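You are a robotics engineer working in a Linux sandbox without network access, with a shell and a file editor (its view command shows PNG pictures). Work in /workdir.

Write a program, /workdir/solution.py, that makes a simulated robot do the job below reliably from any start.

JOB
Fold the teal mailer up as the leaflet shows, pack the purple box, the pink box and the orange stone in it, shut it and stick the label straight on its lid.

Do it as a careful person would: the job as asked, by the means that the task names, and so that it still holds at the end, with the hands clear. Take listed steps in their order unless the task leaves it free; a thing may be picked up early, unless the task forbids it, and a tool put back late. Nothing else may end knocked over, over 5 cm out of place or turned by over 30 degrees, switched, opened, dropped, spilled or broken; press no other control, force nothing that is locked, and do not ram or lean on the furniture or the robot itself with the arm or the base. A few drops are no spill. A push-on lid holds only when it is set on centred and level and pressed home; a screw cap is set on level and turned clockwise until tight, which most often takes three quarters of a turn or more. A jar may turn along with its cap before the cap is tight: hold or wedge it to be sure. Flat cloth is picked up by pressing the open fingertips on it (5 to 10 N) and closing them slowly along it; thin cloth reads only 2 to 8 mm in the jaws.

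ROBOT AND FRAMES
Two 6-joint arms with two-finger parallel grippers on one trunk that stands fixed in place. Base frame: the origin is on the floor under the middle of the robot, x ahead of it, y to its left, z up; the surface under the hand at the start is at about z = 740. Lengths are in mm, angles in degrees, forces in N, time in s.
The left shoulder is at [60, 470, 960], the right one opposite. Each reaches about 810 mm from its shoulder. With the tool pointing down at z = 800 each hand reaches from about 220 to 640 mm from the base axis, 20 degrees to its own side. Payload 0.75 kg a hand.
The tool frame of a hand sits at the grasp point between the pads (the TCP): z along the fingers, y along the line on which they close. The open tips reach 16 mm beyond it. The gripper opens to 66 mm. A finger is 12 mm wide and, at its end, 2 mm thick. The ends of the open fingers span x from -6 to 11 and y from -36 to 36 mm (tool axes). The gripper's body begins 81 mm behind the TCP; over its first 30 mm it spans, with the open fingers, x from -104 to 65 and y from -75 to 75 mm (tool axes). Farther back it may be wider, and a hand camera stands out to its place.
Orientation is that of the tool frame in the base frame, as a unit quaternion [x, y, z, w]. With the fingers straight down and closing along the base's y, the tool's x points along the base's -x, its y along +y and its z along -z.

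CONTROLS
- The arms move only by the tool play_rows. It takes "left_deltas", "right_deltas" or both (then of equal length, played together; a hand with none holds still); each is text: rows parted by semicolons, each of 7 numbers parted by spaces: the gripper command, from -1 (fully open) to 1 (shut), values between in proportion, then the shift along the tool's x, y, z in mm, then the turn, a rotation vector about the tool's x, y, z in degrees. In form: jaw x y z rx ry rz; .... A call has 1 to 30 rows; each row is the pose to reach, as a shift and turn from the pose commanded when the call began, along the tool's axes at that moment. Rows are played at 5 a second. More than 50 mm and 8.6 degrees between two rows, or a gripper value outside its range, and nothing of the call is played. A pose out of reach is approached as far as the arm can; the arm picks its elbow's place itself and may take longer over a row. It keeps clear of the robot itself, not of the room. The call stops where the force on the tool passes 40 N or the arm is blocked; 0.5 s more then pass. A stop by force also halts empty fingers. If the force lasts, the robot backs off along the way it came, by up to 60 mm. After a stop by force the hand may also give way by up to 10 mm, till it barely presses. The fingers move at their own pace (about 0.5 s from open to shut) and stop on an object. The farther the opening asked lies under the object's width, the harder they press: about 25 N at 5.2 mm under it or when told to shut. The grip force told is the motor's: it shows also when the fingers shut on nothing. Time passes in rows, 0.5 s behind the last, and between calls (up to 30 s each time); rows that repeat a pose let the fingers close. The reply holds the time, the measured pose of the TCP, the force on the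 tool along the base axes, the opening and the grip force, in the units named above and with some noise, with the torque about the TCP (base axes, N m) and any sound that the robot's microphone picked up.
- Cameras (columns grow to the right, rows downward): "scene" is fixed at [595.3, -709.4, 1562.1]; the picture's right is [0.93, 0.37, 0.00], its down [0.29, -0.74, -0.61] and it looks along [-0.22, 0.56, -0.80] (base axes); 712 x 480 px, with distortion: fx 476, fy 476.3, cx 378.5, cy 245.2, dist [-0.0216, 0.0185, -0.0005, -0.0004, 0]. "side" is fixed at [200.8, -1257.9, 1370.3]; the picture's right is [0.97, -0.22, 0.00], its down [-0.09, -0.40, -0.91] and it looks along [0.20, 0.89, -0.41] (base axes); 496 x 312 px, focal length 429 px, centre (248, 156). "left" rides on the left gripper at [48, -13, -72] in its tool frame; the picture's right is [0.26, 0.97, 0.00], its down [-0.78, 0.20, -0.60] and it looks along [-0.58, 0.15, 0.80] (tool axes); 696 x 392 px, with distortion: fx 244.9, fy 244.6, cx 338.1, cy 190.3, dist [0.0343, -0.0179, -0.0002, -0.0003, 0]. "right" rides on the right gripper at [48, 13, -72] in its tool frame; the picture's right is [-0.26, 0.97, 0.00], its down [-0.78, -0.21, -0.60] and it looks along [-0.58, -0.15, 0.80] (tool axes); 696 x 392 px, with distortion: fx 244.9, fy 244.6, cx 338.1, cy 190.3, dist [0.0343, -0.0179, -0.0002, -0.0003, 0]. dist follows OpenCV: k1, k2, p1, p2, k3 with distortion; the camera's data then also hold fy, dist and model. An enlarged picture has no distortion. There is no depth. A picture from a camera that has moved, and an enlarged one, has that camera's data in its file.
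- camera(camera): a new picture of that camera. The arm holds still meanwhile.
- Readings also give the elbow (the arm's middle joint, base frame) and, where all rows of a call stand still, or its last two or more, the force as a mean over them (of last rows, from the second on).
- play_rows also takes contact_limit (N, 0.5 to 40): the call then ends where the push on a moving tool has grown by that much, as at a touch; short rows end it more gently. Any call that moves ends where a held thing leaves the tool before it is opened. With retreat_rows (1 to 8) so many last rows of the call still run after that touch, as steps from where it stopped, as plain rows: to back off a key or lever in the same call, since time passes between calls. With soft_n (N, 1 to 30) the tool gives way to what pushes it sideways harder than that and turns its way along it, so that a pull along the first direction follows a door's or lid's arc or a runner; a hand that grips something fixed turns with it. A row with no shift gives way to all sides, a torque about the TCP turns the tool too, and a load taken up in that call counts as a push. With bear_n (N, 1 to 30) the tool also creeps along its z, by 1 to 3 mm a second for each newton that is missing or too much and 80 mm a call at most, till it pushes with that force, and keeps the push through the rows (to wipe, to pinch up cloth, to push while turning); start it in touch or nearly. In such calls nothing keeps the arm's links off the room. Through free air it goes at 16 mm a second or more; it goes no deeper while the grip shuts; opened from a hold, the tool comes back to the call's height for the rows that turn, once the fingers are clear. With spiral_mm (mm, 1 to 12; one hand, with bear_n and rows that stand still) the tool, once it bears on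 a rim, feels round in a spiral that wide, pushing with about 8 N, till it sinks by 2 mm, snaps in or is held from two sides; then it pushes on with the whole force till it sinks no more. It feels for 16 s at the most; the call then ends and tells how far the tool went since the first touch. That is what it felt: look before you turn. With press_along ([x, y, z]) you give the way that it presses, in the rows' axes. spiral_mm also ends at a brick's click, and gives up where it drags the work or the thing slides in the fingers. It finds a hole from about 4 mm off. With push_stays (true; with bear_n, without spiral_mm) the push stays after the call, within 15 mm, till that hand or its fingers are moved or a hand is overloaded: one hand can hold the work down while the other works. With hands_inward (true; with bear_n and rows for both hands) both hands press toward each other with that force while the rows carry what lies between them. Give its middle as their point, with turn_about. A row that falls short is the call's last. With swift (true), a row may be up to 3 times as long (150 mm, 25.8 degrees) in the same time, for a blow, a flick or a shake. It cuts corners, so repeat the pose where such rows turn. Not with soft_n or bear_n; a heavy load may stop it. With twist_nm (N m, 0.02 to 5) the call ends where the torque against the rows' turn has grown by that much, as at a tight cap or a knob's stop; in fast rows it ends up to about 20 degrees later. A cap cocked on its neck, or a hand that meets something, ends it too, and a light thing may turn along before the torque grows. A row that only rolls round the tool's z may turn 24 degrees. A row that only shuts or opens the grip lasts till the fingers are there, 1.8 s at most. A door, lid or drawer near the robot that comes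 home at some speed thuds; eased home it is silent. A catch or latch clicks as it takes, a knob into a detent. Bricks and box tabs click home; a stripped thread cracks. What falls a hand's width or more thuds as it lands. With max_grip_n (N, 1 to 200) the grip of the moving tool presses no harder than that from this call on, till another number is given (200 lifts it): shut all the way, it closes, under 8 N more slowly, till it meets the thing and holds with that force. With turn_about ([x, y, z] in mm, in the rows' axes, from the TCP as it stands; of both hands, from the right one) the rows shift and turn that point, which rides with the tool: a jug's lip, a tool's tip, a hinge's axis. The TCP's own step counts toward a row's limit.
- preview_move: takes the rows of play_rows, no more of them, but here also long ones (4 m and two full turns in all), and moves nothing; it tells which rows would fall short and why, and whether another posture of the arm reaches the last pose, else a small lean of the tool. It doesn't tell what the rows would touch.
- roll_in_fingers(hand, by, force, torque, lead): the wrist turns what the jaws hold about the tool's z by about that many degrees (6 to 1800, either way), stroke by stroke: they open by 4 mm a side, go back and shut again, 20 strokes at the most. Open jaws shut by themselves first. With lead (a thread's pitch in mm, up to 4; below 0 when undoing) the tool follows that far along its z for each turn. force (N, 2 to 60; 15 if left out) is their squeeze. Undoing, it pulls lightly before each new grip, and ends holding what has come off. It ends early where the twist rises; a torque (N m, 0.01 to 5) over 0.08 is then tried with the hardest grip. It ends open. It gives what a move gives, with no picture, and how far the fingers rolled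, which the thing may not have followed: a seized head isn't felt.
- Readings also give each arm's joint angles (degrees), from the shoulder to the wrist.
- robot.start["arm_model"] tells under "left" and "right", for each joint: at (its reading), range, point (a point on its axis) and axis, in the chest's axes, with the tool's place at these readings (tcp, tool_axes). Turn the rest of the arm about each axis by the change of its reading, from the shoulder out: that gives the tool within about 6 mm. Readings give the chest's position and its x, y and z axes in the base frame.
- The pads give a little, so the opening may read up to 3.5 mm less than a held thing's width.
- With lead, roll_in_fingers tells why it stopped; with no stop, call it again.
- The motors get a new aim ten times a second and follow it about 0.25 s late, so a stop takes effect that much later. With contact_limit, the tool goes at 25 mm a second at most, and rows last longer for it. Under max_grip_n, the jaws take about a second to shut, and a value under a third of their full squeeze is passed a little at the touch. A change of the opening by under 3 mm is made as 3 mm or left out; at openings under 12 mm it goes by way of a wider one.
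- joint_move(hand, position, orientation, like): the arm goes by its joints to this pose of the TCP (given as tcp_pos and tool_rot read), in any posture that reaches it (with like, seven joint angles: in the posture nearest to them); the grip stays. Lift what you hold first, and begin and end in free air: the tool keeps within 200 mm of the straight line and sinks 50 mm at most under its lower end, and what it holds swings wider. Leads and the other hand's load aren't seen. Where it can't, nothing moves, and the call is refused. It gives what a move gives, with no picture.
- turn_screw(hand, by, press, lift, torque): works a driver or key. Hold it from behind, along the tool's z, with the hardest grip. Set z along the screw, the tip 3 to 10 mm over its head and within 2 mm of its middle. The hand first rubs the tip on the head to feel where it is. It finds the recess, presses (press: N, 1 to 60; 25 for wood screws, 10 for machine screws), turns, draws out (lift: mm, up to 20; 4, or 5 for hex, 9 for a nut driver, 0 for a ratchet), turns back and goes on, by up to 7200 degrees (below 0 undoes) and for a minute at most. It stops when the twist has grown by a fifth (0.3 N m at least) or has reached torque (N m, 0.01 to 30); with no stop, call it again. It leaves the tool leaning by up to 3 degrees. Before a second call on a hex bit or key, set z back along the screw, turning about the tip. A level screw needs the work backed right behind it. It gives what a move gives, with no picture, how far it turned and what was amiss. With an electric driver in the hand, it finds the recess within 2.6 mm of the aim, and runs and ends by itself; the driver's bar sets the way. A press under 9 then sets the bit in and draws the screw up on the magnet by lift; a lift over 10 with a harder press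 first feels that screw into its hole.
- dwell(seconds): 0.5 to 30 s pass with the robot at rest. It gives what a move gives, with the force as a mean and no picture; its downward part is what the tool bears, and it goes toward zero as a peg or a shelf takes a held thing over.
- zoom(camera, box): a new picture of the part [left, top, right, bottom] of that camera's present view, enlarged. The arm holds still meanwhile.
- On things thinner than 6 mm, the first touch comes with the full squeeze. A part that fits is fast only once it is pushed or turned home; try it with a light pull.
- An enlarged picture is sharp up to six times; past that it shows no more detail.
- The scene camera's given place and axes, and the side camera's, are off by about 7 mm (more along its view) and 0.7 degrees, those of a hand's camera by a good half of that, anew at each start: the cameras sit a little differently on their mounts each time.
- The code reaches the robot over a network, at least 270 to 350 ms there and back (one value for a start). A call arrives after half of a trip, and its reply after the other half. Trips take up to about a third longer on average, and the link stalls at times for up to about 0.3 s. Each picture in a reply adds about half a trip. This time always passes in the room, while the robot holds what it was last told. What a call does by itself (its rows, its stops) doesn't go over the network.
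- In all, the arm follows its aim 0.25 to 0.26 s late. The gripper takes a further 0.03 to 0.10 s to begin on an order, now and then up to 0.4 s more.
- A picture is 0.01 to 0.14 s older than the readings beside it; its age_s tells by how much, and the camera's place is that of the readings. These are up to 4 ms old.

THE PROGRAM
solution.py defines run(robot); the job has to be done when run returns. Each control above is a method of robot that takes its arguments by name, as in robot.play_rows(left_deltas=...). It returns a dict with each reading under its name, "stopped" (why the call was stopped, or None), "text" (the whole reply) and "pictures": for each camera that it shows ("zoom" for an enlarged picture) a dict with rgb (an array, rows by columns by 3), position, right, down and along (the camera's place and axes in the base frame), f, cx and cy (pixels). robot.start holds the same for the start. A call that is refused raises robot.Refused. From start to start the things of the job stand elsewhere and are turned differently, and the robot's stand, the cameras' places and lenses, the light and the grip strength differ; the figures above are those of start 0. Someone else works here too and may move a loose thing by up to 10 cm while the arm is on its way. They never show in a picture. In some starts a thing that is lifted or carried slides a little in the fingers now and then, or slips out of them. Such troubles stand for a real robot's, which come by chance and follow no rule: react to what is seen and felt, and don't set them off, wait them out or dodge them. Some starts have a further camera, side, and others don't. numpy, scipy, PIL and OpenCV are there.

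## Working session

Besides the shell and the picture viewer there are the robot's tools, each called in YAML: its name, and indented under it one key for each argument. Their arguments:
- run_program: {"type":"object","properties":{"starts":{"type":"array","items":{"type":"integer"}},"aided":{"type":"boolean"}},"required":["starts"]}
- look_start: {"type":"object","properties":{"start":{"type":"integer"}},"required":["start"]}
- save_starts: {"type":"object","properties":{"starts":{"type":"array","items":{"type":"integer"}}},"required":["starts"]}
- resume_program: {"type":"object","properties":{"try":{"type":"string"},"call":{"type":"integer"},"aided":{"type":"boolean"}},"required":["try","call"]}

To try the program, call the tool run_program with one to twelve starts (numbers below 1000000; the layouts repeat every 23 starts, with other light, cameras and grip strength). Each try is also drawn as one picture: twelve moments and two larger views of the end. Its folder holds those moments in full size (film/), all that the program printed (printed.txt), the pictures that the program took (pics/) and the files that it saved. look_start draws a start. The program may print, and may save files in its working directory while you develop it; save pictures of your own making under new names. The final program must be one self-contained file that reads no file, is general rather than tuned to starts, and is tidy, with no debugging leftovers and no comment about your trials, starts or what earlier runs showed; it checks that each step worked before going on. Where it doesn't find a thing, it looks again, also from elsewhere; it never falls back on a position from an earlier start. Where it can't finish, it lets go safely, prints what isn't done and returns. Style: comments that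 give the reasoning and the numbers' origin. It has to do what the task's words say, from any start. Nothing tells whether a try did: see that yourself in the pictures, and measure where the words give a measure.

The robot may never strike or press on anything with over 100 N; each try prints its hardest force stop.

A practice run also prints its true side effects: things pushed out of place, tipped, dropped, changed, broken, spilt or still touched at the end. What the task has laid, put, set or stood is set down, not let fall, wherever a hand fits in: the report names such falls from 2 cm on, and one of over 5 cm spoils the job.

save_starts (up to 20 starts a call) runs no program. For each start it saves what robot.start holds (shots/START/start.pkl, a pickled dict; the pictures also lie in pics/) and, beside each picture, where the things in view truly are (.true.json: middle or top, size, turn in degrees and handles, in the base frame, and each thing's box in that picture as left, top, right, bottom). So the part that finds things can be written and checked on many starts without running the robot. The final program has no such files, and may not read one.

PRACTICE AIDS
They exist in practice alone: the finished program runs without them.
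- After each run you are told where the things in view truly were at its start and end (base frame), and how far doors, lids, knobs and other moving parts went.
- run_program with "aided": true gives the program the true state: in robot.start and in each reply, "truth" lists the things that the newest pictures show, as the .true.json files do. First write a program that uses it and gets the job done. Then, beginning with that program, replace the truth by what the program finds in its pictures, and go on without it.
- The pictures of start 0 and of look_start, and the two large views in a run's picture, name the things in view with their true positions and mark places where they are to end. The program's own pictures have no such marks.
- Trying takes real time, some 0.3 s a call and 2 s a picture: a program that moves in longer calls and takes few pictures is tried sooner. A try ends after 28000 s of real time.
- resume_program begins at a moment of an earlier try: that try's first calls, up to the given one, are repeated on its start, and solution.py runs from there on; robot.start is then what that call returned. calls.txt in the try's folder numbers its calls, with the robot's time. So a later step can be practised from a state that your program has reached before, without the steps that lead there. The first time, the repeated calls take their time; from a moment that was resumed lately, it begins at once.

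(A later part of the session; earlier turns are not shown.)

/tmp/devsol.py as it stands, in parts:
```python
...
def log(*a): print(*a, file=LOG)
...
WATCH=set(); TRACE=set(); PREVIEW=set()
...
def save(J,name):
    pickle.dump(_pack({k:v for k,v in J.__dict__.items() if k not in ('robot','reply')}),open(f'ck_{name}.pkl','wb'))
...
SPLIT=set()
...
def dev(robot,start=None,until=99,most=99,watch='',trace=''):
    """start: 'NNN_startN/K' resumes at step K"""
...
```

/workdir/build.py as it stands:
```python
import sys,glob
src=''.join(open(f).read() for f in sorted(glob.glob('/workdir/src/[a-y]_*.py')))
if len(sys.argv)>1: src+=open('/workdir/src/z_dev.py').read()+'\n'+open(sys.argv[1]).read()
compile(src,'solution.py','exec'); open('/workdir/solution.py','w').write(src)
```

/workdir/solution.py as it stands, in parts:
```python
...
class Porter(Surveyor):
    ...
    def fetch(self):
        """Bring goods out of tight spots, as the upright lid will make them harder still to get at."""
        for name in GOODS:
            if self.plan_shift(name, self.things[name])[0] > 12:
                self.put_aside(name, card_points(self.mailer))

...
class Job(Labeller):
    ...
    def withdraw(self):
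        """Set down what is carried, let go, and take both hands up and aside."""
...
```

```bash
cd /workdir && sed -n 60,366p src/a_base.py
```

```text
def turned(v):
    """Rotation matrix of a rotation vector in degrees."""
    return cv2.Rodrigues(np.radians(np.asarray(v, float)))[0]


def turn_of(R):
    """Rotation vector, in degrees, of a rotation matrix."""
    return Rotation.from_matrix(R).as_rotvec(degrees=True)


def about_z(a):
    return turned([0, 0, a])


def nearest_rotation(M):
    u, _, v = np.linalg.svd(M)
    return u @ v


def tool_axes(z, y):
    """Tool orientation with the fingers along z that close as nearly along y as they can."""
    z = unit(z)
    y = unit(np.asarray(y, float) - z * np.dot(y, z))
    return np.column_stack([cross(y, z), y, z])


def jaw_for(opening):
    return float(np.clip(1 - opening / 33.0, -1, 1))


# ---------------------------------------------------------------- arms

TIP = vec(2.3, 0, 16)            # the middle of the fingertips' ends in the tool frame
JOINTS = [0, 1, 3, 4, 5, 6]      # of the seven angles that are read, the third is a dummy

# What lies between the motors' readings and the true hand, and how large it may be (one sigma):
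# joint zeros, play taken up by the load, play taken up by the last motion, the arm's foot
# (shift, turn), and the camera's seat on the hand (shift, turn).
ZERO, LOAD_PLAY, MOVE_PLAY, FOOT, SEAT = slice(0, 6), slice(6, 12), slice(12, 18), slice(18, 24), slice(24, 30)
ERROR_SIGMA = vec(1.5, 1.5, 1.5, 2.5, 3, 3, 0.01, 0.01, 0.01, 0.4, 0.4, 0.4, 0.3, 0.1, 0.1, 0.2, 0.2, 0.2,
                  10, 10, 10, 0.3, 0.3, 0.5, 4, 4, 4, 0.4, 0.4, 0.4)


# How hard each joint pushes per radian that it is held off its command (N m), from the force readings.
STIFFNESS = vec(60, 270, 260, 20, 70, 20)
# A joint comes to rest this many degrees off its command: SAG for each N m of the arm's weight on it, and
# FRICTION, with 0.06 more for each N m, against its last motion. Fitted to readings after free moves.
SAG = vec(0, 0.134, 0.135, 0.7, 0.4, 0)
FRICTION = vec(0.11, 0.3, 0.25, 0.13, 0.22, 0.17)


def other_side(side):
    return SIDES[side == "left"]


class Arm:
    """One arm's kinematics, its calibration, and what was last commanded and read."""

    def __init__(self, side, start):
        self.side = side
        self.sign = 1 if side == "left" else -1
        model = start["arm_model"][side]
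        chest = np.array(start["chest position"], float)
        self.home = np.array(model["at"], float)[JOINTS]
        self.points = np.array(model["point"], float)[JOINTS] + chest
        self.axes = np.array([unit(a) for a in np.array(model["axis"], float)[JOINTS]])
        self.limits = np.array(model["range"], float)[JOINTS] + [3, -3]
        self.home_tcp = np.array(model["tcp"], float) + chest
        self.home_axes = nearest_rotation(np.array(model["tool_axes"], float).T)
        self.error = np.zeros(30)
        self.way = np.zeros(6)                   # the direction in which each joint last moved
        self.extra_lead = np.zeros((2, 6))       # learnt on top of sag and friction, moving down and moving up
        self.stops = []                          # postures in which the arm was stopped short, to be shunned
        self.q = self.home.copy()
        self.take(start)
        self.command = (self.tcp, self.tcp_axes)
        self.q_command = self.q.copy()
        self.q_aim = self.q.copy()
        self.jaw = jaw_for(self.opening)
        self.lens = vec(48.2, -12.8 * self.sign, -72.3)      # the hand camera in the tool frame
        self.lens_axes = nearest_rotation(np.array([[0.2564, -0.7758, -0.5765], [0.9665, 0.2058, 0.153], [0, -0.5965, 0.8026]]))
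        if side == "right":
            self.lens_axes = np.diag([1, -1, 1]) @ self.lens_axes @ np.diag([-1, 1, 1])

    def chain(self, q):
        """TCP, tool axes, and each joint's point and axis."""
        R, t = np.eye(3), np.zeros(3)
        points, axes = np.empty((6, 3)), np.empty((6, 3))
        for i in range(6):
            points[i], axes[i] = R @ self.points[i] + t, R @ self.axes[i]
            R = R @ turned(self.axes[i] * (q[i] - self.home[i]))
            t = points[i] - R @ self.points[i]
        return R @ self.home_tcp + t, R @ self.home_axes, points, axes

    def load_signs(self, q):
        """Which way the hand's weight pushes each joint (a soft sign of its torque)."""
        tcp, R, points, axes = self.chain(q)
        centre = tcp - 110 * R[:, 2] - 10 * R[:, 0]
        return np.tanh((np.cross(centre - points, -UP) * axes).sum(1) / 12)

    def lead(self, q, way):
        """How far the command has to lie beyond the joint angles q, for joints that move this way."""
        tcp, R, points, axes = self.chain(q)
        # Upper arm, forearm and hand: the last joint that carries each, its weight in N, and its middle.
        parts = ((1, 8, (points[1] + points[2]) / 2), (2, 8, (points[2] + points[4]) / 2), (5, 10, tcp - R @ vec(10, 0, 110)))
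        torque = sum((np.cross(middle - points, -UP) * axes).sum(1) * weight / 1000 * (np.arange(6) <= last) for last, weight, middle in parts)
        return way * (FRICTION + 0.06 * np.abs(torque)) - SAG * torque + np.where(way > 0, self.extra_lead[1], self.extra_lead[0])

    def true_pose(self, q, error=None, way=None, load=None):
        e = self.error if error is None else error
        way = self.way if way is None else way
        load = self.load_signs(q) if load is None else load
        tcp, R = self.chain(q + e[ZERO] + e[LOAD_PLAY] * load - e[MOVE_PLAY] * way)[:2]
        foot = turned(e[FOOT][3:])
        return self.points[0] + foot @ (tcp - self.points[0]) + e[FOOT][:3], foot @ R

    def solve(self, tcp, R, q):
        """Joint angles near q at which the readings would give this pose, and the miss in mm."""
        q = np.array(q, float)
        for _ in range(40):
            t, Q, points, axes = self.chain(q)
            miss = np.r_[tcp - t, 200 * cv2.Rodrigues(R @ Q.T)[0].ravel()]
            if np.abs(miss).max() < 0.05:
                break
            J = np.vstack([np.cross(axes, t - points).T, 200 * axes.T])
            step = np.degrees(np.linalg.solve(J.T @ J + 20 * np.eye(6), J.T @ miss))
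            before, q = q, np.clip(q + step * min(1, 20 / np.abs(step).max()), *self.limits.T)
            if np.abs(q - before).max() < 0.002:
                break
        return q, float(np.linalg.norm(miss))

    def solve_true(self, tcp, R, q):
        """Readings near q at which the hand truly has this pose."""
        e = self.error
        foot = turned(e[FOOT][3:])
        tcp = self.points[0] + foot.T @ (tcp - e[FOOT][:3] - self.points[0])
        q, miss = self.solve(tcp, foot.T @ R, q + e[ZERO])
        return q - e[ZERO] - e[LOAD_PLAY] * self.load_signs(q), miss

    def take(self, reply):
        side = self.side
        self.tcp = np.array(reply[side + "_tcp_pos"], float)
        self.tcp_axes = Rotation.from_quat(reply[side + "_tool_rot"]).as_matrix()
        self.force = np.array(reply[side + "_ft_force"], float)
        self.opening = float(reply[side + "_opening"])
        # The pose is read more finely than the joint angles are.
        q = self.solve(self.tcp, self.tcp_axes, np.array(reply[side + "_joint angles"], float)[JOINTS])[0]
        self.way = np.clip(self.way + (q - self.q) / 0.3 * (np.abs(q - self.q) > 0.06), -1, 1)
        self.q = q

    def camera_pose(self, q, error=None, way=None, load=None):
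        seat = (self.error if error is None else error)[SEAT]
        tcp, R = self.true_pose(q, error, way, load)
        return tcp + R @ (self.lens + seat[:3]), R @ turned(seat[3:]) @ self.lens_axes

    def tip(self):
        """Where the point between the fingertips truly is, and the tool's axes."""
        tcp, R = self.true_pose(self.q)
        return tcp + R @ TIP, R

    def aim(self):
        """Where the fingertips were last sent."""
        tcp, R = self.true_pose(self.q_aim, way=np.zeros(6))
        return tcp + R @ TIP, R

    def posture(self, tip, R, q=None):
        return self.solve_true(tip - R @ TIP, R, self.q if q is None else q)

    def postures(self, stations):
        """Joint angles for many stations at once, in closed form, and the room (mm) left to the arm's limits.

        The shoulder, elbow and wrist bend in one upright plane, and the wrist's three axes meet in a point."""
        tcp, R0, (_, shoulder, elbow, _, wrist, _), _ = self.chain(vec(0, 0, 90, 0, 0, 0))
        a, b = np.linalg.norm(elbow - shoulder), np.linalg.norm(wrist - elbow)
        crook = np.arctan2(*(elbow - shoulder)[::2])
        R = np.array([s[1] for s in stations])
        x, y, h = (np.array([s[0] for s in stations]) - R @ (TIP + R0.T @ (tcp - wrist)) - self.error[FOOT][:3] - shoulder).T
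        span = np.sqrt(x * x + y * y + h * h)
        bend = np.arccos(np.clip((span ** 2 - a * a - b * b) / (2 * a * b), -1, 1))
        heading, upper = np.arctan2(y, x), np.arctan2(np.hypot(x, y), h) - np.arctan2(b * np.sin(bend), a + b * np.cos(bend))
        forearm = Rotation.from_euler("ZY", np.c_[heading, upper + bend - np.pi / 2])
        hand = (forearm.inv() * Rotation.from_matrix(R @ R0.T)).as_euler("XYX")
        mirror = vec(-self.sign, 1, 1, -self.sign, 1, -self.sign)
        q = np.degrees(np.c_[heading, upper - crook, bend + crook, hand]) * mirror - self.error[ZERO]
        # A degree at a joint counts as 3 mm. The wrist must stay bent, or its two rolling joints would spin.
        room = 3 * np.minimum(np.minimum(q - self.limits[:, 0], self.limits[:, 1] - q)[:, [0, 1, 3, 4, 5]].min(1), q[:, 4] - 10)
        return q, np.minimum(room, np.minimum(a + b - 4 - span, span - 170))

    def pushing(self, station, force):
        """The station to aim at so that the tips, held back at this one, push with the force."""
        q = self.posture(*station[:2], self.q_aim)[0]
        tcp, R, points, axes = self.chain(q)
        bend = np.degrees(np.cross(axes, tcp + R @ TIP - points) @ force / 1000 / STIFFNESS)
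        tcp, R = self.true_pose(np.clip(q + bend, *(self.limits + [3, -3]).T), way=np.zeros(6))
        return (tcp + R @ TIP, R) + tuple(station[2:])


class Rig:
    """The robot, moved in true fingertip poses."""

    def __init__(self, robot):
        self.robot = robot
        self.arms = {side: Arm(side, robot.start) for side in SIDES}
        self.reply = robot.start
        self.load = None         # what a hand is carrying, as a solid about its fingertips
        self.clicks = 0

    def call(self, name, **arguments):
        self.reply = getattr(self.robot, name)(**arguments)
        if "left_tcp_pos" in self.reply:
            for arm in self.arms.values():
                arm.take(self.reply)
        self.clicks += str(self.reply.get("heard")).count("click")
        return self.reply

    def joint_path(self, arm, stations, step, turn, glide):
        """Joint angles and jaw, row by row, through stations (tip, axes[, jaw]) on straight lines.

        The jaw takes its new value as the hand sets out for a station, or glides to it on the way."""
        (tip, R), q, jaw, rows = arm.aim(), arm.q_aim, arm.jaw, []
        for station in stations:
            goal, Q = np.asarray(station[0], float), station[1]
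            before, jaw = jaw, station[2] if len(station) > 2 else jaw
            swing, spread = turn_of(R.T @ Q), (jaw - before) * glide
            n = max(1, int(np.ceil(max(np.linalg.norm(goal - tip) / step, np.linalg.norm(swing) / turn, 33 * abs(spread) / step) - 0.01)))
            for f in np.arange(1, n + 1) / n:
                q, miss = arm.posture(tip + (goal - tip) * f, R @ turned(swing * f), q)
                if miss > 30:      # a little less is met only in drawing back, where it does no harm
                    raise Trouble(f"the {arm.side} hand cannot reach {np.round(goal)}")
                rows.append((q, jaw - spread * (1 - f)))
            tip, R = goal, Q
        return rows

    def go(self, side, stations, step=30.0, turn=6.0, settle=False, glide=False, **options):
        """Lead a hand's fingertips through stations."""
        self.play(side, self.joint_path(self.arms[side], stations, step, turn, glide), settle, **options)

    def anchor(self, side):
        """Rows count from the last command, which no reading tells. In free air a move by the joints sets it anew."""
        arm = self.arms[side]
        tcp, R = arm.command
        like = np.zeros(7)
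        like[JOINTS] = arm.q_command
        try:
            self.call("joint_move", hand=side, position=tcp.tolist(), orientation=Rotation.from_matrix(R).as_quat().tolist(), like=like.tolist())
        except self.robot.Refused:
            pass

    def play(self, side, path, settle=False, from_reading=False, free=True, **options):
        """Play a joint path, leading each joint by what its friction will cost. In free air that lead is learnt on."""
        arm, commands = self.arms[side], []
        last = arm.q - arm.error[MOVE_PLAY] * arm.way if from_reading else arm.q_aim
        lead, way, run = arm.q_command - last, np.zeros(6), np.zeros(6)
        for q, jaw in path:
            change = q - last
            moving = np.abs(change) > 0.06
            run = np.where(moving, np.where(np.sign(change) == way, run, 0) + np.abs(change), run)
            way = np.where(moving, np.sign(change), way)
            last = np.where(moving, q, last)
            lead = np.where(moving, arm.lead(q, way) + arm.error[MOVE_PLAY] * way, lead)
            commands.append((q, last + lead, jaw))
        self.send(arm, commands, options)
        if free:
            way *= run > 1.5
            surprise = np.clip(arm.q_command - arm.q - arm.lead(arm.q, way), -0.5, 0.5)
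            arm.extra_lead += 0.12 * surprise * np.array([way < 0, way > 0])
        if settle and np.linalg.norm(arm.tip()[0] - arm.aim()[0]) > 1.2:
            self.play(side, path[-1:], from_reading=True)

    @staticmethod
    def within_limits(arm, commands):
        """Rows as (aim, command, jaw, TCP, axes), split where a step would pass 50 mm or 8.6 degrees."""
        rows = [(arm.q_aim, arm.q_command, arm.jaw, *arm.command)]
        for aim, command, jaw in commands:
            old_aim, old, _, old_tcp, old_R = rows[-1]
            tcp, R = arm.chain(command)[:2]
            swing = turn_of(old_R.T @ R)
            parts = int(np.ceil(max(1, np.linalg.norm(tcp - old_tcp) / 44, np.linalg.norm(swing) / 7.6)))
            rows += [(old_aim + f * (aim - old_aim), old + f * (command - old), jaw, old_tcp + f * (tcp - old_tcp), old_R @ turned(f * swing))
                     for f in np.arange(1, parts + 1) / parts]
        return rows[1:]

    def send(self, arm, commands, options):
        """Play rows of (aim, command, jaw), 30 at a call."""
        other = self.arms[other_side(arm.side)]
        resting = (other.q_aim, other.q_command, other.jaw)
        while commands:
            rows, (tcp, R) = self.within_limits(arm, commands), arm.command
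            text = "; ".join(" ".join(f"{v:.3f}" for v in np.r_[jaw, R.T @ (p - tcp), turn_of(R.T @ Q)]) for _, _, jaw, p, Q in rows[:30])
            arm.q_aim, arm.q_command, arm.jaw, *arm.command = rows[:30][-1]
            reply = self.call("play_rows", **{arm.side + "_deltas": text}, **options)
            short = [each for each in self.arms.values() if reply["stopped"] or f"{each.side} hand out of reach" in reply["text"]]
            for each in short:
                # The robot has set its command back to where the tool was, and the arm has sagged from there.
                each.q_aim, each.q_command = each.q.copy(), each.q + each.lead(each.q, np.zeros(6))
                each.command = each.chain(each.q_command)[:2]
                self.anchor(each.side)
            # Card that slides between half-open jaws counts as a lost load. That is no reason to stop.
            slipped = re.search(r"stopped in row (\d+)[^:]*: the held thing left", reply["text"])
            if short and (self.load or not slipped):
                arm.stops.append(arm.q)
                raise Trouble(f"the {arm.side} arm stopped short: {reply['stopped'] or 'out of reach'}")
            if slipped:
                self.send(other, [resting], {})
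            commands = [row[:3] for row in rows[min(int(slipped[1]), len(rows) - 1) if slipped else 30:]]
```

```bash
cd /workdir && sed -n '/^class Solid/,$p' src/d_shape.py | head -240; grep -n "stops" src/*.py
```

```text
class Solid:
    """A convex body, given as rings of four corners each."""

    def __init__(self, rings):
        rings = np.array(rings, float)
        self.planes = np.unique(ConvexHull(rings.reshape(-1, 3)).equations.round(4), axis=0)
        edges = [(r[k], r[k - 1]) for r in rings for k in range(4)] + [(a[k], b[k]) for a, b in zip(rings, rings[1:]) for k in range(4)]
        self.points = np.unique(np.vstack([np.linspace(a, b, int(np.linalg.norm(b - a) / 22) + 2) for a, b in edges]).round(2), axis=0)

    def distance(self, points):
        return (points @ self.planes[:, :3].T + self.planes[:, 3]).max(1)


def block(middle, axes, size):
    return Solid([[middle + axes @ (vec(a, b, c) * size / 2) for a, b in ((-1, -1), (1, -1), (1, 1), (-1, 1))] for c in (-1, 1)])


class Thing:
    """A block: its middle, the heading of its first side, its size, and its tilt about the robot's x and y."""

    def __init__(self, middle, yaw, size, tilt=(0, 0)):
        self.middle, self.yaw, self.size = np.array(middle, float), yaw, np.array(size, float)
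        self.axes = turned((*tilt, 0)) @ about_z(yaw)
        self.solid = block(self.middle, self.axes, self.size)

    def gap(self, points):
        """How near the points come, seen from above."""
        return (np.abs((points - self.middle) @ self.axes) - self.size / 2)[:, :2].max(1).min()


def hand_part(*sections):
    """From rectangular sections: depth behind the fingertips, x from, x to, y from, y to."""
    return Solid([[(x0, y0, -d), (x1, y0, -d), (x1, y1, -d), (x0, y1, -d)] for d, x0, x1, y0, y1 in sections])


# Measured on pictures of the gripper; the origin is the point between the fingertips' ends.
FINGER = hand_part((0, -4.8, 4.9, 0, 2.2), (30, -16, 14, 0, 14), (65, -28, 28, 0, 25), (90, -28, 28, 0, 25))
PALM = (hand_part((88, -32, 28, -75, 75), (125, -32, 28, -75, 75)),       # rail
        hand_part((125, -37, 33, -35, 35), (245, -37, 33, -35, 35)),      # motor and wrist
        hand_part((86, 28, 64, -26, 26), (122, 28, 64, -26, 26)),         # the camera in use
        hand_part((100, -114, -32, -26, 26), (165, -114, -32, -26, 26)))  # the stalk opposite
PALM_POINTS = np.vstack([part.points for part in PALM])


def hand_points(station):
    """Points on the palm and on the fingers of a hand at this station."""
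    tip, R, jaw = station
    finger = FINGER.points + (0, 16.5 * (1 - jaw), 0)
    return PALM_POINTS @ R.T + tip, np.vstack([finger, finger * (1, -1, 1)]) @ R.T + tip


def hand_distance(station, points, fingers=True):
    """How near the points come to the hand, or to its palm alone."""
    tip, R, jaw = station
    local = (points - tip) @ R
    local = local[(np.abs(local - (-25, 0, -120)) < (140, 125, 175)).all(1)]
    if not len(local):
        return 50.0
    parts = [part.distance(local).min() for part in PALM]
    if fingers:
        parts.append(FINGER.distance(np.c_[local[:, 0], np.abs(local[:, 1]) - 16.5 * (1 - jaw), local[:, 2]]).min())
    return min(parts)


def hands_apart(a, b):
    """The gap between two hands at these stations, less 4 mm as their shapes are only sampled."""
    return min(hand_distance(a, np.vstack(hand_points(b))), hand_distance(b, np.vstack(hand_points(a)))) - 4


def plate_distance(points):
    """The plate that carries the arms ends at x = 175 and is 833 high."""
    return np.maximum(points[:, 0] - 175, points[:, 2] - 833).min()


# The robot refuses poses in which one of these balls (x, y, z from the fingertips, radius) would meet a plate
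# 10 mm shorter and 4 mm lower. Fitted to the answers of preview_move, to within 6 mm.
BALLS = np.array([(0, s * y, z, r) for y, z, r in ((34, -17, 25), (35, -63, 44), (54, -105, 41)) for s in (1, -1)]
                 + [(50, 0, -120, 39), (-102, 15, -130, 26), (-102, -15, -130, 26)], float)


def plate_room(tip, R):
    beyond = (BALLS[:, :3] @ R.T + tip)[:, ::2] - (165, 829)
    return (np.linalg.norm(np.maximum(beyond, 0), axis=1) - BALLS[:, 3]).min()


class Surroundings:
    """What a hand has to keep clear of: the table, the robot's own plate, things, card that stands up, the other hand."""

    def __init__(self, things, mailers, touched=(), others=(), load=None):
        self.things, self.others, self.load = things, others, load
        names = [name for name in PANELS if name not in touched or name == "floor"]
        card = np.unique(np.vstack([np.empty((0, 3))] + [card_points(mailer, names) for mailer in mailers]).round(1), axis=0)
        self.points = np.vstack([card[card[:, 2] > TABLE + 8]] + [thing.points for thing in things])

    def clearance(self, station):
        palm, fingers = hand_points(station)
        hand = np.vstack([palm, fingers])
        gaps = [palm[:, 2].min() - TABLE - CARD, plate_distance(hand), plate_room(*station[:2]), hand_distance(station, self.points)]
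        gaps += [thing.distance(hand).min() for thing in self.things]
        gaps += [hands_apart(station, other) for other in self.others]
        if self.load:
            tip, R = station[:2]
            gaps += [self.load.distance((self.points - tip) @ R).min(), plate_distance(self.load.points @ R.T + tip)]
            gaps += [thing.distance(self.load.points @ R.T + tip).min() for thing in self.things]
        return min(gaps)


def some(stations, count=5):
    """The station of approach, and a few of the rest from the first to the last."""
    return stations[:1] + [stations[k] for k in np.unique(np.linspace(1, len(stations) - 1, count).round().astype(int)) if len(stations) > 1]


def cheapest(plans):
    """Of plans that begin with their cost."""
    return min(plans, key=lambda plan: plan[0], default=(np.inf, None, None, None))


def leaning(out, lean, slant=0.0, roll=0.0):
    """Tool axes: the fingers down and closing along out, the wrist leaning towards out, then slanted round it."""
    return turned(out * slant) @ tool_axes(-UP * cosd(lean) - out * sind(lean), out) @ about_z(roll)


def low_corner(R, width=2.2):
    """How far a fingertip's lowest corner lies under its middle."""
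    return 5 * abs(R[2, 0]) + width * abs(R[2, 1])


def backed(station, distance, jaw=None):
    """The station drawn back along the fingers."""
    return station[0] - distance * station[1][:, 2], station[1], station[2] if jaw is None else jaw


def raised(station, height):
    return (station[0] + UP * height,) + tuple(station[1:])


class Hands(Rig):
    """The robot, choosing among ways to hold its hands and finding paths between them.

    A station is the place of the fingertips, the tool's axes and the jaw. A way is a cost and a list of stations."""

    def __init__(self, robot):
        super().__init__(robot)
        self.mailer = None
        self.things = {}         # what else stands on the table, by name

    def station(self, side):
        return self.arms[side].aim() + (self.arms[side].jaw,)

    def around(self, side, touched=(), mailers=None, others=None):
        others = [self.station(other_side(side))] if others is None else others
        things = [thing.solid for name, thing in self.things.items() if name not in touched]
        return Surroundings(things, mailers or ([self.mailer] if self.mailer else []), touched, others, self.load)

    def rank(self, side, ways, around, count=1, wanted=20):
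        """The cheapest ways, once tight reach and a clearance of less than wanted (mm) are charged for."""
        arm, reached, found = self.arms[side], [], []
        for cost, stations in ways:
            q, room = arm.postures(stations)
            # Between stations that are near each other the hand goes straight, so no joint may swing round.
            near = np.linalg.norm(np.diff([s[0] for s in stations], axis=0), axis=1) < 95
            if room.min() > 0 and np.abs(np.diff(q, axis=0))[near].max(initial=0) < 100:
                cost += 50 * sum(np.abs(q - stop).max(1).min() < 8 for stop in arm.stops)
                reached.append((cost + max(0, 30 - room.min()) ** 2 / 30 + np.abs(q[:, 5]).max() / 60, len(reached), stations, q))
        for cost, _, stations, q in sorted(reached):
            if len(found) >= count and cost >= found[count - 1][0]:
                break
            gap = wanted
            for station, angles in zip(some(stations), some(list(q))):
                if gap > 3:
                    # The robot shuns its plate by its own readings, which are a little off.
                    tcp, R = arm.chain(angles)[:2]
                    gap = min(gap, around.clearance(station), plate_room(tcp + R @ TIP, R) - 3)
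            if gap > 3:
                found = sorted(found + [(cost + (wanted - gap) ** 2 / 6, stations)], key=lambda f: f[0])
        return found[:count]

    def best(self, side, ways, around, wanted=20):
        return (self.rank(side, ways, around, 1, wanted) or [(np.inf, None)])[0]

    def choose(self, side, ways, around, purpose):
        stations = self.best(side, ways, around)[1]
        if stations is None:
            raise Trouble(f"the {side} hand has no room to {purpose}")
        return stations

    def either(self, ways, touched, mailer=None, wanted=20):
        """The cost, the hand and the stations of the cheapest way that either hand has alone."""
        ways = list(ways)
        plans = {side: self.best(side, ways, self.around(side, touched, [mailer or self.mailer], []), wanted) for side in SIDES}
        return cheapest((cost, side, stations) for side, (cost, stations) in plans.items())

    def pair(self, side, ways, touched, helps, held, mailers):
        """The cost, the hand and its stations, and the other hand's, which stays at the end of its way to help.

        Loose goods are left out of account, as they can be put aside."""
        works = self.rank(side, ways, self.around(side, [*touched, *GOODS], mailers[:1], []), 20)
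        holds = self.rank(other_side(side), helps, self.around(other_side(side), [*held, *GOODS], mailers, []), 300) if works else []
        found = (np.inf, side, None, None)
        for (cost, work), (more, hold) in itertools.product(works, holds):
            gap = 20
            for a, b in itertools.product(some(work)[::-1], hold[::-1]) if cost + more < found[0] else ():
                gap = min(gap, hands_apart(a, b))
                if gap <= 3:
                    break
            else:
                found = cheapest([found, (cost + more + (20 - gap) ** 2 / 6, side, work, hold)])
        return found

    def travel(self, side, goal, settle=False):
        """Go from one free place to another by the joints, over whatever stands between."""
        arm, around, start = self.arms[side], self.around(side), self.station(side)
        enough = min(25, around.clearance(start) - 2, around.clearance(goal) - 2)
        paths = []
        for height in (0, 40, 80, 130, 190, 250):
            ends = []
            for tip, R, jaw in (start, goal):
                above = [(tip + UP * height + unit((arm.points[1] - tip) * (1, 1, 0)) * back, R, jaw) for back in range(0, height + 1, 20)]
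                ends.append(above[np.argmax(np.minimum(arm.postures(above)[1], 3))])
            q = arm.postures([start] + ends + [goal])[0]
            rows = []
            for a, b, jaw in zip(q, q[1:], (start[2], goal[2], goal[2])):
                count = int(np.ceil(np.abs((b - a) / (3, 3, 4, 7, 6, 7)).max() + 1e-6))
                rows += [(a + (b - a) * f, jaw) for f in np.arange(1, count + 1) / count]
            poses = [arm.true_pose(q, way=np.zeros(6)) + (jaw,) for q, jaw in rows[::2]]
            paths.append((min(around.clearance((tcp + R @ TIP, R, jaw)) for tcp, R, jaw in poses), rows))
            if paths[-1][0] >= enough:
                break
        rows = max(paths, key=lambda path: path[0])[1]
        rows[-1] = (arm.posture(*goal[:2], rows[-1][0])[0], goal[2])
        self.play(side, rows, settle)

    def rest(self, side):
        """The hand's station beside the work, high and out of the way."""
        return vec(300, 400 * self.arms[side].sign, 1000), tool_axes(-UP, vec(0, 1, 0)), OPEN

    def park(self, side):
        if np.linalg.norm(self.station(side)[0] - self.rest(side)[0]) > 5:
            self.travel(side, self.rest(side))

src/a_base.py:134:        self.stops = []                          # postures in which the arm was stopped short, to be shunned
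src/a_base.py:362:                arm.stops.append(arm.q)
src/d_shape.py:167:                cost += 50 * sum(np.abs(q - stop).max(1).min() < 8 for stop in arm.stops)
```

```bash
cd /workdir && grep -n joint_move runs/169_start142/calls.txt | tr '\n' ';'; echo; sed -n 300,336p runs/169_start142/calls.txt | tr '\n' ';'; echo; grep -n joint_move runs/169_start137/calls.txt | tr '\n' ';'; ls runs/169_start142/pics | tail -40 | tr '\n' ' '
```

```text
1:1 0.9 s joint_move;2:2 2.0 s joint_move;153:153 454.1 s joint_move;154:154 455.1 s joint_move;309:309 861.6 s joint_move;310:310 862.7 s joint_move;323:323 901.6 s joint_move;336:336 943.1 s joint_move;348:348 980.3 s joint_move;361:361 1022.0 s joint_move;373:373 1059.4 s joint_move;386:386 1101.1 s joint_move;398:398 1138.7 s joint_move;
300 837.8 s play_rows;301 838.1 s camera;302 842.8 s play_rows;303 843.1 s camera;304 848.7 s play_rows;305 852.2 s play_rows;306 852.5 s camera;307 856.9 s play_rows;308 860.6 s play_rows;309 861.6 s joint_move;310 862.7 s joint_move;311 865.7 s play_rows;312 868.4 s play_rows;313 872.1 s play_rows;314 872.4 s camera;315 876.9 s play_rows;316 877.2 s camera;317 882.2 s play_rows;318 885.7 s play_rows;319 886.1 s camera;320 894.2 s play_rows;321 898.6 s play_rows;322 900.5 s play_rows;323 901.6 s joint_move;324 904.7 s play_rows;325 911.6 s play_rows;326 915.6 s play_rows;327 919.4 s play_rows;328 919.8 s camera;329 924.2 s play_rows;330 924.5 s camera;331 929.5 s play_rows;332 932.5 s play_rows;333 932.8 s camera;334 940.7 s play_rows;335 942.0 s play_rows;336 943.1 s joint_move;
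1:1 0.9 s joint_move;2:2 2.0 s joint_move;269:269 758.9 s joint_move;270:270 759.9 s joint_move;282:282 794.4 s joint_move;386:386 1097.0 s joint_move;387:387 1098.1 s joint_move;364_right.json 364_right.png 367_right.json 367_right.png 377_left.json 377_left.png 379_right.json 379_right.png 382_right.json 382_right.png 390_left.json 390_left.png 392_right.json 392_right.png 395_right.json 395_right.png 404_left.json 404_left.png 406_right.json 406_right.png 409_right.json 409_right.png 416_left.json 416_left.png 418_right.json 418_right.png 422_right.json 422_right.png 430_left.json 430_left.png 432_right.json 432_right.png 435_right.json 435_right.png 443_left.json 443_left.png 445_right.json 445_right.png 448_right.json 448_right.png 
```

```bash
cd /workdir && cat > x.py <<'E'
def run(robot):
    PREVIEW.update(['approach'])
    J=dev(robot,until=1)
    WATCH.update(['shove']); SPLIT.update(['shove5'])
    save(J,'f'); log('FETCH',J.n)
    for k in range(3):
        try: J.fetch(); break
        except Trouble as e: log('T',e); J.withdraw()
E
python3 build.py x.py; cat lg.sh; grep -n "def approach" -A14 solution.py
```

```text
cat runs/$1_*/log.txt | sed 's/ feL.*//; s/ wL9.*//' | cut -c1-200 | awk '/^         tray/{printf " %s\n",$0;next}{printf "\n%s",$0}' | grep -v '^$' | sed 's/  */ /g'
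1271:    def approach(self, side, stations):
1272-        """Bring a hand to the first of its stations, after sending the other aside if that one is near any."""
1273-        other = self.station(other_side(side))
1274-        if min(np.linalg.norm(other[0] - s[0]) for s in stations) < 330:
1275-            self.park(other_side(side))
1276-        self.travel(side, stations[0])
1277-
1278-
1279-# ---------------------------------------------------------------- getting to know the scene
1280-
1281-def finger_mask(arm, view):
1282-    """Where a hand's fingers may show in its picture, with 12 pixels to spare for the camera's seat."""
1283-    mask, finger = np.zeros(view.card.shape, np.uint8), FINGER.points + (0, arm.opening / 2, 0)
1284-    for s in (1, -1):
1285-        pixels = view.project(finger * (1, s, 1) + TIP, arm.lens, arm.lens_axes)
```

run_program:
  starts: [137,142]
  aided: true

```text
start 137: the program ran to its end; ended at 204 s after 92 calls; force stops 0; side effects: none; picture: runs/170_start137/film.png
truly, at the start (base frame, mm): teal mailer middle [352.0, -22.0, 741.0], turned -92.0 degrees; purple box middle [481.0, 242.0, 748.0], turned -166.0 degrees; teal mailer inside top [356.0, -22.0, 743.0], turned -92.0 degrees; pink box middle [259.0, -388.0, 748.0], turned -93.0 degrees; orange stone middle [404.0, -512.0, 749.0], turned -100.0 degrees; label middle [342.0, -363.0, 815.0], turned -90.0 degrees; label feeder middle [379.0, -364.0, 777.0], turned -90.0 degrees; teal mailer back wall middle [434.0, -24.0, 741.0], turned to -0.0 degrees (shut 90.0, open 0.0); teal mailer front wall middle [271.0, -20.0, 741.0], turned to -0.0 degrees (shut 90.0, open 0.0); teal mailer left outer wall middle [355.0, 100.0, 741.0], turned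 to -0.0 degrees (shut 90.0, open 0.0); teal mailer left back ear middle [435.0, 89.0, 741.0], turned to 0.0 degrees (shut 90.0, open 0.0); teal mailer left front ear middle [275.0, 93.0, 741.0], turned to -0.0 degrees (shut 90.0, open 0.0); teal mailer left wall top middle [356.0, 133.0, 741.0], turned to 0.0 degrees (shut 90.0, open 0.0); teal mailer right outer wall middle [349.0, -145.0, 741.0], turned to -0.0 degrees (shut 90.0, open 0.0); teal mailer left inner wall middle [357.0, 164.0, 741.0], turned to 0.0 degrees (shut 90.0, open 0.0); teal mailer right back ear middle [429.0, -137.0, 741.0], turned to 0.0 degrees (shut 90.0, open 0.0)
truly, at the end (base frame, mm): teal mailer middle [352.0, -22.0, 741.0], turned -92.0 degrees; purple box middle [481.0, 242.0, 748.0], turned -166.0 degrees; teal mailer inside top [356.0, -22.0, 743.0], turned -92.0 degrees; pink box middle [272.0, -309.0, 748.0], turned -100.0 degrees; orange stone middle [404.0, -512.0, 749.0], turned -100.0 degrees; label middle [342.0, -363.0, 815.0], turned -90.0 degrees; label feeder middle [379.0, -364.0, 777.0], turned -90.0 degrees; teal mailer right inner wall middle [347.0, -209.0, 741.0], turned to 0.0 degrees (shut 90.0, open 0.0); teal mailer right wall top middle [348.0, -177.0, 741.0], turned to 0.0 degrees (shut 90.0, open 0.0); teal mailer left inner wall middle [357.0, 164.0, 741.0], turned to 0.0 degrees (shut 90.0, open 0.0); teal mailer right outer wall middle [349.0, -145.0, 741.0], turned to -0.0 degrees (shut 90.0, open 0.0); teal mailer right front ear middle [269.0, -133.0, 741.0], turned to -0.0 degrees (shut 90.0, open 0.0); teal mailer left wall top middle [356.0, 133.0, 741.0], turned to 0.0 degrees (shut 90.0, open 0.0); teal mailer right back ear middle [429.0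, -137.0, 741.0], turned to 0.0 degrees (shut 90.0, open 0.0); mailer leaflet middle [655.0, -336.0, 873.0], turned -91.0 degrees; teal mailer left outer wall middle [355.0, 100.0, 741.0], turned to -0.0 degrees (shut 90.0, open 0.0)
truly, parts that move: teal mailer back wall turns from 90 (shut) to 0 (open) degrees: -0 at the start, -0 to -0 on the way, -0 at the end; teal mailer front wall turns from 90 (shut) to 0 (open) degrees: -0 at the start, -0 to -0 on the way, -0 at the end; teal mailer left outer wall turns from 90 (shut) to 0 (open) degrees: -0 at the start, -0 to -0 on the way, -0 at the end; teal mailer left back ear turns from 90 (shut) to 0 (open) degrees: 0 at the start, 0 to 0 on the way, 0 at the end; teal mailer left front ear turns from 90 (shut) to 0 (open) degrees: -0 at the start, -0 to -0 on the way, -0 at the end; teal mailer left wall top turns from 90 (shut) to 0 (open) degrees: 0 at the start, 0 to 0 on the way, 0 at the end; teal mailer right outer wall turns from 90 (shut) to 0 (open) degrees: -0 at the start, -0 to -0 on the way, -0 at the end; teal mailer left inner wall turns from 90 (shut) to 0 (open) degrees: 0 at the start, 0 to 0 on the way, 0 at the end

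start 142: the program ran to its end; ended at 241 s after 102 calls; force stops 0; side effects: none; picture: runs/170_start142/film.png
truly, at the start (base frame, mm): teal mailer middle [301.0, -17.0, 741.0], turned -107.0 degrees; purple box middle [244.0, 231.0, 748.0], turned 1.0 degrees; teal mailer inside top [305.0, -19.0, 743.0], turned -107.0 degrees; pink box middle [230.0, -417.0, 748.0], turned 86.0 degrees; orange stone middle [429.0, -262.0, 749.0], turned 146.0 degrees; label middle [331.0, -420.0, 815.0], turned -68.0 degrees; teal mailer front wall middle [224.0, 6.0, 741.0], turned to -0.0 degrees (shut 90.0, open 0.0); teal mailer back wall middle [380.0, -41.0, 741.0], turned to -0.0 degrees (shut 90.0, open 0.0); teal mailer right outer wall middle [266.0, -135.0, 741.0], turned to -0.0 degrees (shut 90.0, open 0.0); teal mailer right front ear middle [192.0, -102.0, 741.0], turned to -0.0 degrees (shut 90.0, open 0.0); teal mailer left outer wall middle [337.0, 100.0, 741.0], turned to -0.0 degrees (shut 90.0, open 0.0); teal mailer right back ear middle [345.0, -149.0, 741.0], turned to 0.0 degrees (shut 90.0, open 0.0); teal mailer left front ear middle [258.0, 114.0, 741.0], turned to -0.0 degrees (shut 90.0, open 0.0); teal mailer right wall top middle [256.0, -165.0, 741.0], turned to 0.0 degrees (shut 90.0, open 0.0); teal mailer left back ear middle [411.0, 67.0, 741.0], turned to 0.0 degrees (shut 90.0, open 0.0); teal mailer left wall top middle [347.0, 131.0, 741.0], turned to 0.0 degrees (shut 90.0, open 0.0)
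truly, at the end (base frame, mm): teal mailer middle [301.0, -17.0, 741.0], turned -107.0 degrees; purple box middle [244.0, 231.0, 748.0], turned 1.0 degrees; teal mailer inside top [305.0, -19.0, 743.0], turned -107.0 degrees; pink box middle [279.0, -558.0, 748.0], turned 0.0 degrees; orange stone middle [429.0, -262.0, 749.0], turned 146.0 degrees; label middle [331.0, -420.0, 815.0], turned -68.0 degrees; label feeder middle [365.0, -407.0, 777.0], turned -68.0 degrees; mailer leaflet middle [601.0, -383.0, 873.0], turned -89.0 degrees; teal mailer left inner wall middle [356.0, 161.0, 741.0], turned to 0.0 degrees (shut 90.0, open 0.0); teal mailer right inner wall middle [247.0, -196.0, 741.0], turned to 0.0 degrees (shut 90.0, open 0.0); teal mailer left wall top middle [347.0, 131.0, 741.0], turned to 0.0 degrees (shut 90.0, open 0.0); teal mailer left front ear middle [258.0, 114.0, 741.0], turned to -0.0 degrees (shut 90.0, open 0.0); teal mailer right wall top middle [256.0, -165.0, 741.0], turned to 0.0 degrees (shut 90.0, open 0.0); teal mailer left outer wall middle [337.0, 100.0, 741.0], turned to -0.0 degrees (shut 90.0, open 0.0); teal mailer right back ear middle [345.0, -149.0, 741.0], turned to 0.0 degrees (shut 90.0, open 0.0); teal mailer right lid wing middle [426.0, -164.0, 741.0], turned to 0.0 degrees (shut 90.0, open 0.0)
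truly, parts that move: teal mailer front wall turns from 90 (shut) to 0 (open) degrees: -0 at the start, -0 to -0 on the way, -0 at the end; teal mailer back wall turns from 90 (shut) to 0 (open) degrees: -0 at the start, -0 to -0 on the way, -0 at the end; teal mailer right outer wall turns from 90 (shut) to 0 (open) degrees: -0 at the start, -0 to -0 on the way, -0 at the end; teal mailer right front ear turns from 90 (shut) to 0 (open) degrees: -0 at the start, -0 to -0 on the way, -0 at the end; teal mailer left outer wall turns from 90 (shut) to 0 (open) degrees: -0 at the start, -0 to -0 on the way, -0 at the end; teal mailer right back ear turns from 90 (shut) to 0 (open) degrees: 0 at the start, 0 to 0 on the way, 0 at the end; teal mailer left front ear turns from 90 (shut) to 0 (open) degrees: -0 at the start, -0 to -0 on the way, -0 at the end; teal mailer right wall top turns from 90 (shut) to 0 (open) degrees: 0 at the start, 0 to 0 on the way, 0 at the end
```

```bash
cd /workdir && cp cand_158.py solution.py; sh lg.sh 170 | cut -c1-260 | grep -v "preview.*[Aa]ll rows\|STEP" | head -90
```

```text
 21 stock (350,-30,-92) e(-2.0,-8.0,0.0) [ 194. -578. 800. 342.] [] oran[9. 4.] pink[ 3. -0.] purp[ -1. -11.] labe[2. 1.] leaf[ 652. -328.]
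 51 stock (351,-21,-91) e(-0.6,0.5,0.6) [ 186. -593. 800. 351.] [] oran[ 1. -5.] pink[-0. -4.] purp[1. 3.] labe[ 1. -4.] leaf[ 652. -339.]
END 1 @51
FETCH 51
 53 rec pink box 8 (array([ 3.1, -1.4, 0. ]), np.float64(-1.0))
 53 shove pink box
 preview 54 every row is in reach
 56 shove5 r A [423.4 -83.9 7.6] B [423.4 -83.9 7.6] lag [ 0.4 -1.4 -0. ] F [-1. 1. 2.] o 0.0 18.5 tray[1. 1. 1.]-0.6
 59 shove5 r A [375.4 -81.6 7. ] B [375.4 -81.6 7. ] lag [ 1.3 -1.3 -0.6] F [ 0. -2. 3.] o 0.0 17.9 tray[1. 1. 1.]-0.6
 61 shove5 r A [383.9 -80. 7.5] B [383.9 -80. 7.5] lag [ 0.9 0.7 -0.1] F [-1. 3. -4.] o 0.0 18.4 tray[1. 1. 1.]-0.6
 63 shove5 r A [383. -79.4 75.9] B [383. -79.4 75.9] lag [ 0. 1.3 -1.7] F [-0. 0. -3.] o 0.0 18.4 tray[1. 1. 1.]-0.6
 66 rec pink box 4 (array([ 1.5, -0.5, 0. ]), np.float64(0.5))
 66 shove pink box
 preview 67 every row is in reach
 69 shove5 r A [384.5 -81.3 8.8] B [384.5 -81.3 8.8] lag [-0.4 0.1 1.2] F [-0. -0. 1.] o 0.0 19.9 tray[1. 1. 1.]-0.6
 71 shove5 r A [336.1 -78.2 8.5] B [336.1 -78.2 8.5] lag [ 0. -0.2 0.9] F [ 1. -2. 2.] o 0.0 19.6 tray[1. 1. 1.]-0.6
 73 shove5 r A [344.2 -78.3 8. ] B [344.2 -78.3 8. ] lag [-0.8 0.3 0.4] F [-2. 3. -3.] o 0.0 18.9 tray[1. 1. 1.]-0.6
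 75 shove5 r A [344. -77.4 77.5] B [344. -77.4 77.5] lag [-1. 1.2 -0.1] F [-1. -0. -4.] o 0.0 19.2 tray[1. 1. 1.]-0.6
 78 rec pink box 5 (array([ 1.3, -0.6, 0. ]), np.float64(0.5))
 78 shift pink box [ 271. -314.] -> [ 271. -513.]
 preview 79 every row is in reach
 81 rec pink box 2 (array([0.7, 0.7, 0. ]), np.float64(0.0))
 ! 87 stopped in row 5 (right hand): the held thing left the tool; the commanded pose is now the measured one None 
T the right arm stopped short: stopped in row 5 (right hand): the held thing left the tool; the commanded pose is now the measured one
 TROUBLE 89 the right arm stopped short: stopped in row 5 (right hand): the held thing left the tool; the commanded pose is now the measured one ['run', 'fetch', 'put_aside', 'shift_to_best', 'shift'
 21 stock (285,-5,-108) e(-16.0,12.0,-1.0) [ 162. -569. 800. 335.] ['purple box'] oran[-10. 12.] pink[-9. 9.] labe[-5. 16.] leaf[ 596. -369.]
 51 stock (300,-19,-107) e(-1.3,-1.9,-0.0) [ 194. -591. 800. 345.] [] oran[-3. -2.] pink[-5. -2.] purp[-3. 2.] labe[-3. -2.] leaf[ 596. -385.]
END 1 @51
FETCH 52
 54 rec pink box 5 (array([-0.8, -2. , 0. ]), np.float64(-1.0))
 54 shove pink box
 preview 55 right hand would fall short: row 30 (row 30: the arm would meet the robot's body; short by 5.0 mm and 0.0 degrees; no clear posture reaches the last pose from here; it does with the tool 
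 reach: t: 150.2
left_tcp_pos: [300.9, 393.9, 1017.6]
left_tool_rot: [-0.015, 1.0, -0.026, -0.006]
left_ft_force: [-1.3, 0.4, -0.6]
left_wrist_torque: [-0.04, 0.03, 0.02]
left_opening: 66.1
left_gripper_force: 0.1
left_joint angles: [15.2, -19.7, 0.0, 118.4, 3.1, 81.1, 16.3]
left_elbow: [17.1, 482.2, 1263.0 {'left': (array([ 15., -20., 118., 3., 81., 16.]), array([ 15., -20., 119., 3., 81., 16.])), 'right': (array([ 17., -14., 155., -16., 46., -145.]), array
 ! 56 None None reach
T the right arm stopped short: out of reach
 TROUBLE 57 the right arm stopped short: out of reach ['run', 'fetch', 'put_aside', 'shove', 'approach', 'travel', 'play', 'send']
 63 rec pink box 1 (array([-1.4, -2.1, 0. ]), np.float64(-1.0))
 63 shove pink box
 preview 64 every row is in reach
 66 shove5 r A [455.2 59.7 5.5] B [455.2 59.7 5.5] lag [-0.2 -0.5 -0.2] F [0. 1. 3.] o 0.0 24.9 tray[-2. 1. 1.]0.0
 68 shove5 r A [322.7 30.2 5.1] B [322.7 30.2 5.1] lag [ 3.4 -1.1 -0.6] F [ 3. -1. 3.] o 0.0 24.8 tray[-2. 1. 1.]0.0
 70 shove5 r A [329.9 32. 5.8] B [329.9 32. 5.8] lag [ 1.7 -1.1 0.1] F [-2. 2. -2.] o 0.0 25.9 tray[-2. 1. 1.]0.0
 72 shove5 r A [329.3 32.1 74.6] B [329.3 32.1 74.6] lag [ 1.1 -1. -1.1] F [ 1. -0. -3.] o 0.0 24.9 tray[-2. 1. 1.]0.0
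 75 rec pink box 7 (array([-1.4, -3.6, 0. ]), np.float64(-0.5))
 75 shove pink box
 preview 76 every row is in reach
 78 shove5 r A [298.3 -9.2 6.4] B [283.4 -13.1 6.4] lag [ 1.6 -0.3 0.1] F [-0. 0. 2.] o 15.4 0.0 tray[-2. 1. 1.]0.0
 80 shove5 r A [284.4 36.6 5.8] B [269.5 32.6 5.8] lag [ 0.1 -2. -0.5] F [ 3. -2. 2.] o 15.4 0.1 tray[-2. 1. 1.]0.0
 82 shove5 r A [286.2 29.5 6.3] B [271.3 25.5 6.3] lag [-0.4 -0.4 0. ] F [-2. 3. -3.] o 15.4 0.2 tray[-2. 1. 1.]0.0
 84 shove5 r A [285.4 29.3 75.7] B [270.5 25.4 75.6] lag [-1.2 -0.5 -0.6] F [-0. 0. -4.] o 15.4 0.1 tray[-2. 1. 1.]0.0
 87 rec pink box 7 (array([-1.1, -1.7, 0. ]), np.float64(0.5))
 87 shift pink box [ 284. -293.] -> [ 279. -561.]
 preview 88 every row is in reach
 90 rec pink box 1 (array([ 0.2, -1.1, 0. ]), np.float64(0.5))
 98 slid pink box -0.6 slant 0 o 39.1
```

```bash
cd /workdir && grep "preview 55" runs/170_start142/log.txt | cut -c1-500; cat > x.py <<'E'
def run(robot):
    log(robot.start['text'][:1500])
    for cam,box in (('scene',[300,200,560,400]),):
        r=robot.zoom(camera=cam,box=box); cv2.imwrite('z_%s.png'%cam,np.asarray(r['pictures']['zoom']['rgb'])[...,::-1])
    for cam in ('scene','side','right'):
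        try: r=robot.camera(camera=cam); cv2.imwrite('c_%s.png'%cam,np.asarray(r['pictures'][cam]['rgb'])[...,::-1])
        except Exception as e: log(e)
    log([(t['name'],t['centre']) for t in r.get('truth',[])])
E
python3 build.py x.py
```

```text
  preview 55 right hand would fall short: row 30 (row 30: the arm would meet the robot's body; short by 5.0 mm and 0.0 degrees; no clear posture reaches the last pose from here; it does with the tool turned by [-15.0, 2.0, 0.0] degrees about the base axes)
```

resume_program:
  try: "169_start142"
  call: 308
  aided: true

```text
start 142: the program crashed; ended at 863 s after 4 calls; force stops 1, the hardest at 40 N; side effects: none; picture: runs/171_start142/film.png
truly, at the start (base frame, mm): teal mailer middle [301.0, -17.0, 741.0], turned -107.0 degrees; purple box middle [244.0, 231.0, 748.0], turned 1.0 degrees; teal mailer inside top [305.0, -19.0, 743.0], turned -107.0 degrees; pink box middle [230.0, -417.0, 748.0], turned 86.0 degrees; orange stone middle [429.0, -262.0, 749.0], turned 146.0 degrees; label middle [331.0, -420.0, 815.0], turned -68.0 degrees; teal mailer front wall middle [224.0, 6.0, 741.0], turned to -0.0 degrees (shut 90.0, open 0.0); teal mailer back wall middle [380.0, -41.0, 741.0], turned to -0.0 degrees (shut 90.0, open 0.0); teal mailer right outer wall middle [266.0, -135.0, 741.0], turned to -0.0 degrees (shut 90.0, open 0.0); teal mailer right front ear middle [192.0, -102.0, 741.0], turned to -0.0 degrees (shut 90.0, open 0.0); teal mailer left outer wall middle [337.0, 100.0, 741.0], turned to -0.0 degrees (shut 90.0, open 0.0); teal mailer right back ear middle [345.0, -149.0, 741.0], turned to 0.0 degrees (shut 90.0, open 0.0); teal mailer left front ear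 middle [258.0, 114.0, 741.0], turned to -0.0 degrees (shut 90.0, open 0.0); teal mailer right wall top middle [256.0, -165.0, 741.0], turned to 0.0 degrees (shut 90.0, open 0.0); teal mailer left back ear middle [411.0, 67.0, 741.0], turned to 0.0 degrees (shut 90.0, open 0.0); teal mailer left wall top middle [347.0, 131.0, 741.0], turned to 0.0 degrees (shut 90.0, open 0.0)
truly, at the end (base frame, mm): teal mailer middle [426.0, 53.0, 742.0], turned -105.0 degrees; purple box middle [586.0, 289.0, 748.0], turned -180.0 degrees; teal mailer inside top [430.0, 52.0, 743.0], turned -105.0 degrees; pink box middle [231.0, -343.0, 748.0], turned 88.0 degrees; orange stone middle [420.0, -533.0, 749.0], turned -89.0 degrees; label middle [331.0, -420.0, 815.0], turned -68.0 degrees; label feeder middle [365.0, -407.0, 777.0], turned -68.0 degrees; teal mailer right inner wall middle [383.0, -110.0, 797.0], turned to 1.4 degrees (shut 90.0, open 0.0); teal mailer left inner wall middle [468.0, 217.0, 796.0], turned to 1.3 degrees (shut 90.0, open 0.0); teal mailer right wall top middle [390.0, -86.0, 777.0], turned to 1.3 degrees (shut 90.0, open 0.0); teal mailer left wall top middle [462.0, 192.0, 777.0], turned to 1.3 degrees (shut 90.0, open 0.0); teal mailer left front ear middle [408.0, 151.0, 776.0], turned to 89.0 degrees (shut 90.0, open 0.0); mailer leaflet middle [601.0, -383.0, 873.0], turned -89.0 degrees; teal mailer right outer wall middle [396.0, -60.0, 758.0], turned to 35.2 degrees (shut 90.0, open 0.0); teal mailer left outer wall middle [455.0, 167.0, 758.0], turned to 34.9 degrees (shut 90.0, open 0.0); teal mailer right front ear middle [363.0, -25.0, 776.0], turned to 86.2 degrees (shut 90.0, open 0.0)
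truly, parts that move: teal mailer front wall turns from 90 (shut) to 0 (open) degrees: -0 at the start, -0.7 to 133 on the way, 68.1 at the end; teal mailer back wall turns from 90 (shut) to 0 (open) degrees: -0 at the start, -10.9 to 3.7 on the way, -0 at the end; teal mailer right outer wall turns from 90 (shut) to 0 (open) degrees: -0 at the start, -0 to 75.5 on the way, 35.2 at the end; teal mailer right front ear turns from 90 (shut) to 0 (open) degrees: -0 at the start, -0 to 164.3 on the way, 86.2 at the end; teal mailer left outer wall turns from 90 (shut) to 0 (open) degrees: -0 at the start, -0 to 75.8 on the way, 34.9 at the end; teal mailer right back ear turns from 90 (shut) to 0 (open) degrees: 0 at the start, 0 to 172 on the way, 89.4 at the end; teal mailer left front ear turns from 90 (shut) to 0 (open) degrees: -0 at the start, -0 to 170.4 on the way, 89 at the end; teal mailer right wall top turns from 90 (shut) to 0 (open) degrees: 0 at the start, 0 to 7.5 on the way, 1.3 at the end
Traceback (most recent call last):
  File "solution.py", line 2960, in run
    log([(t['name'],t['centre']) for t in r.get('truth',[])])
                    ~^^^^^^^^^^
KeyError: 'centre'
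```

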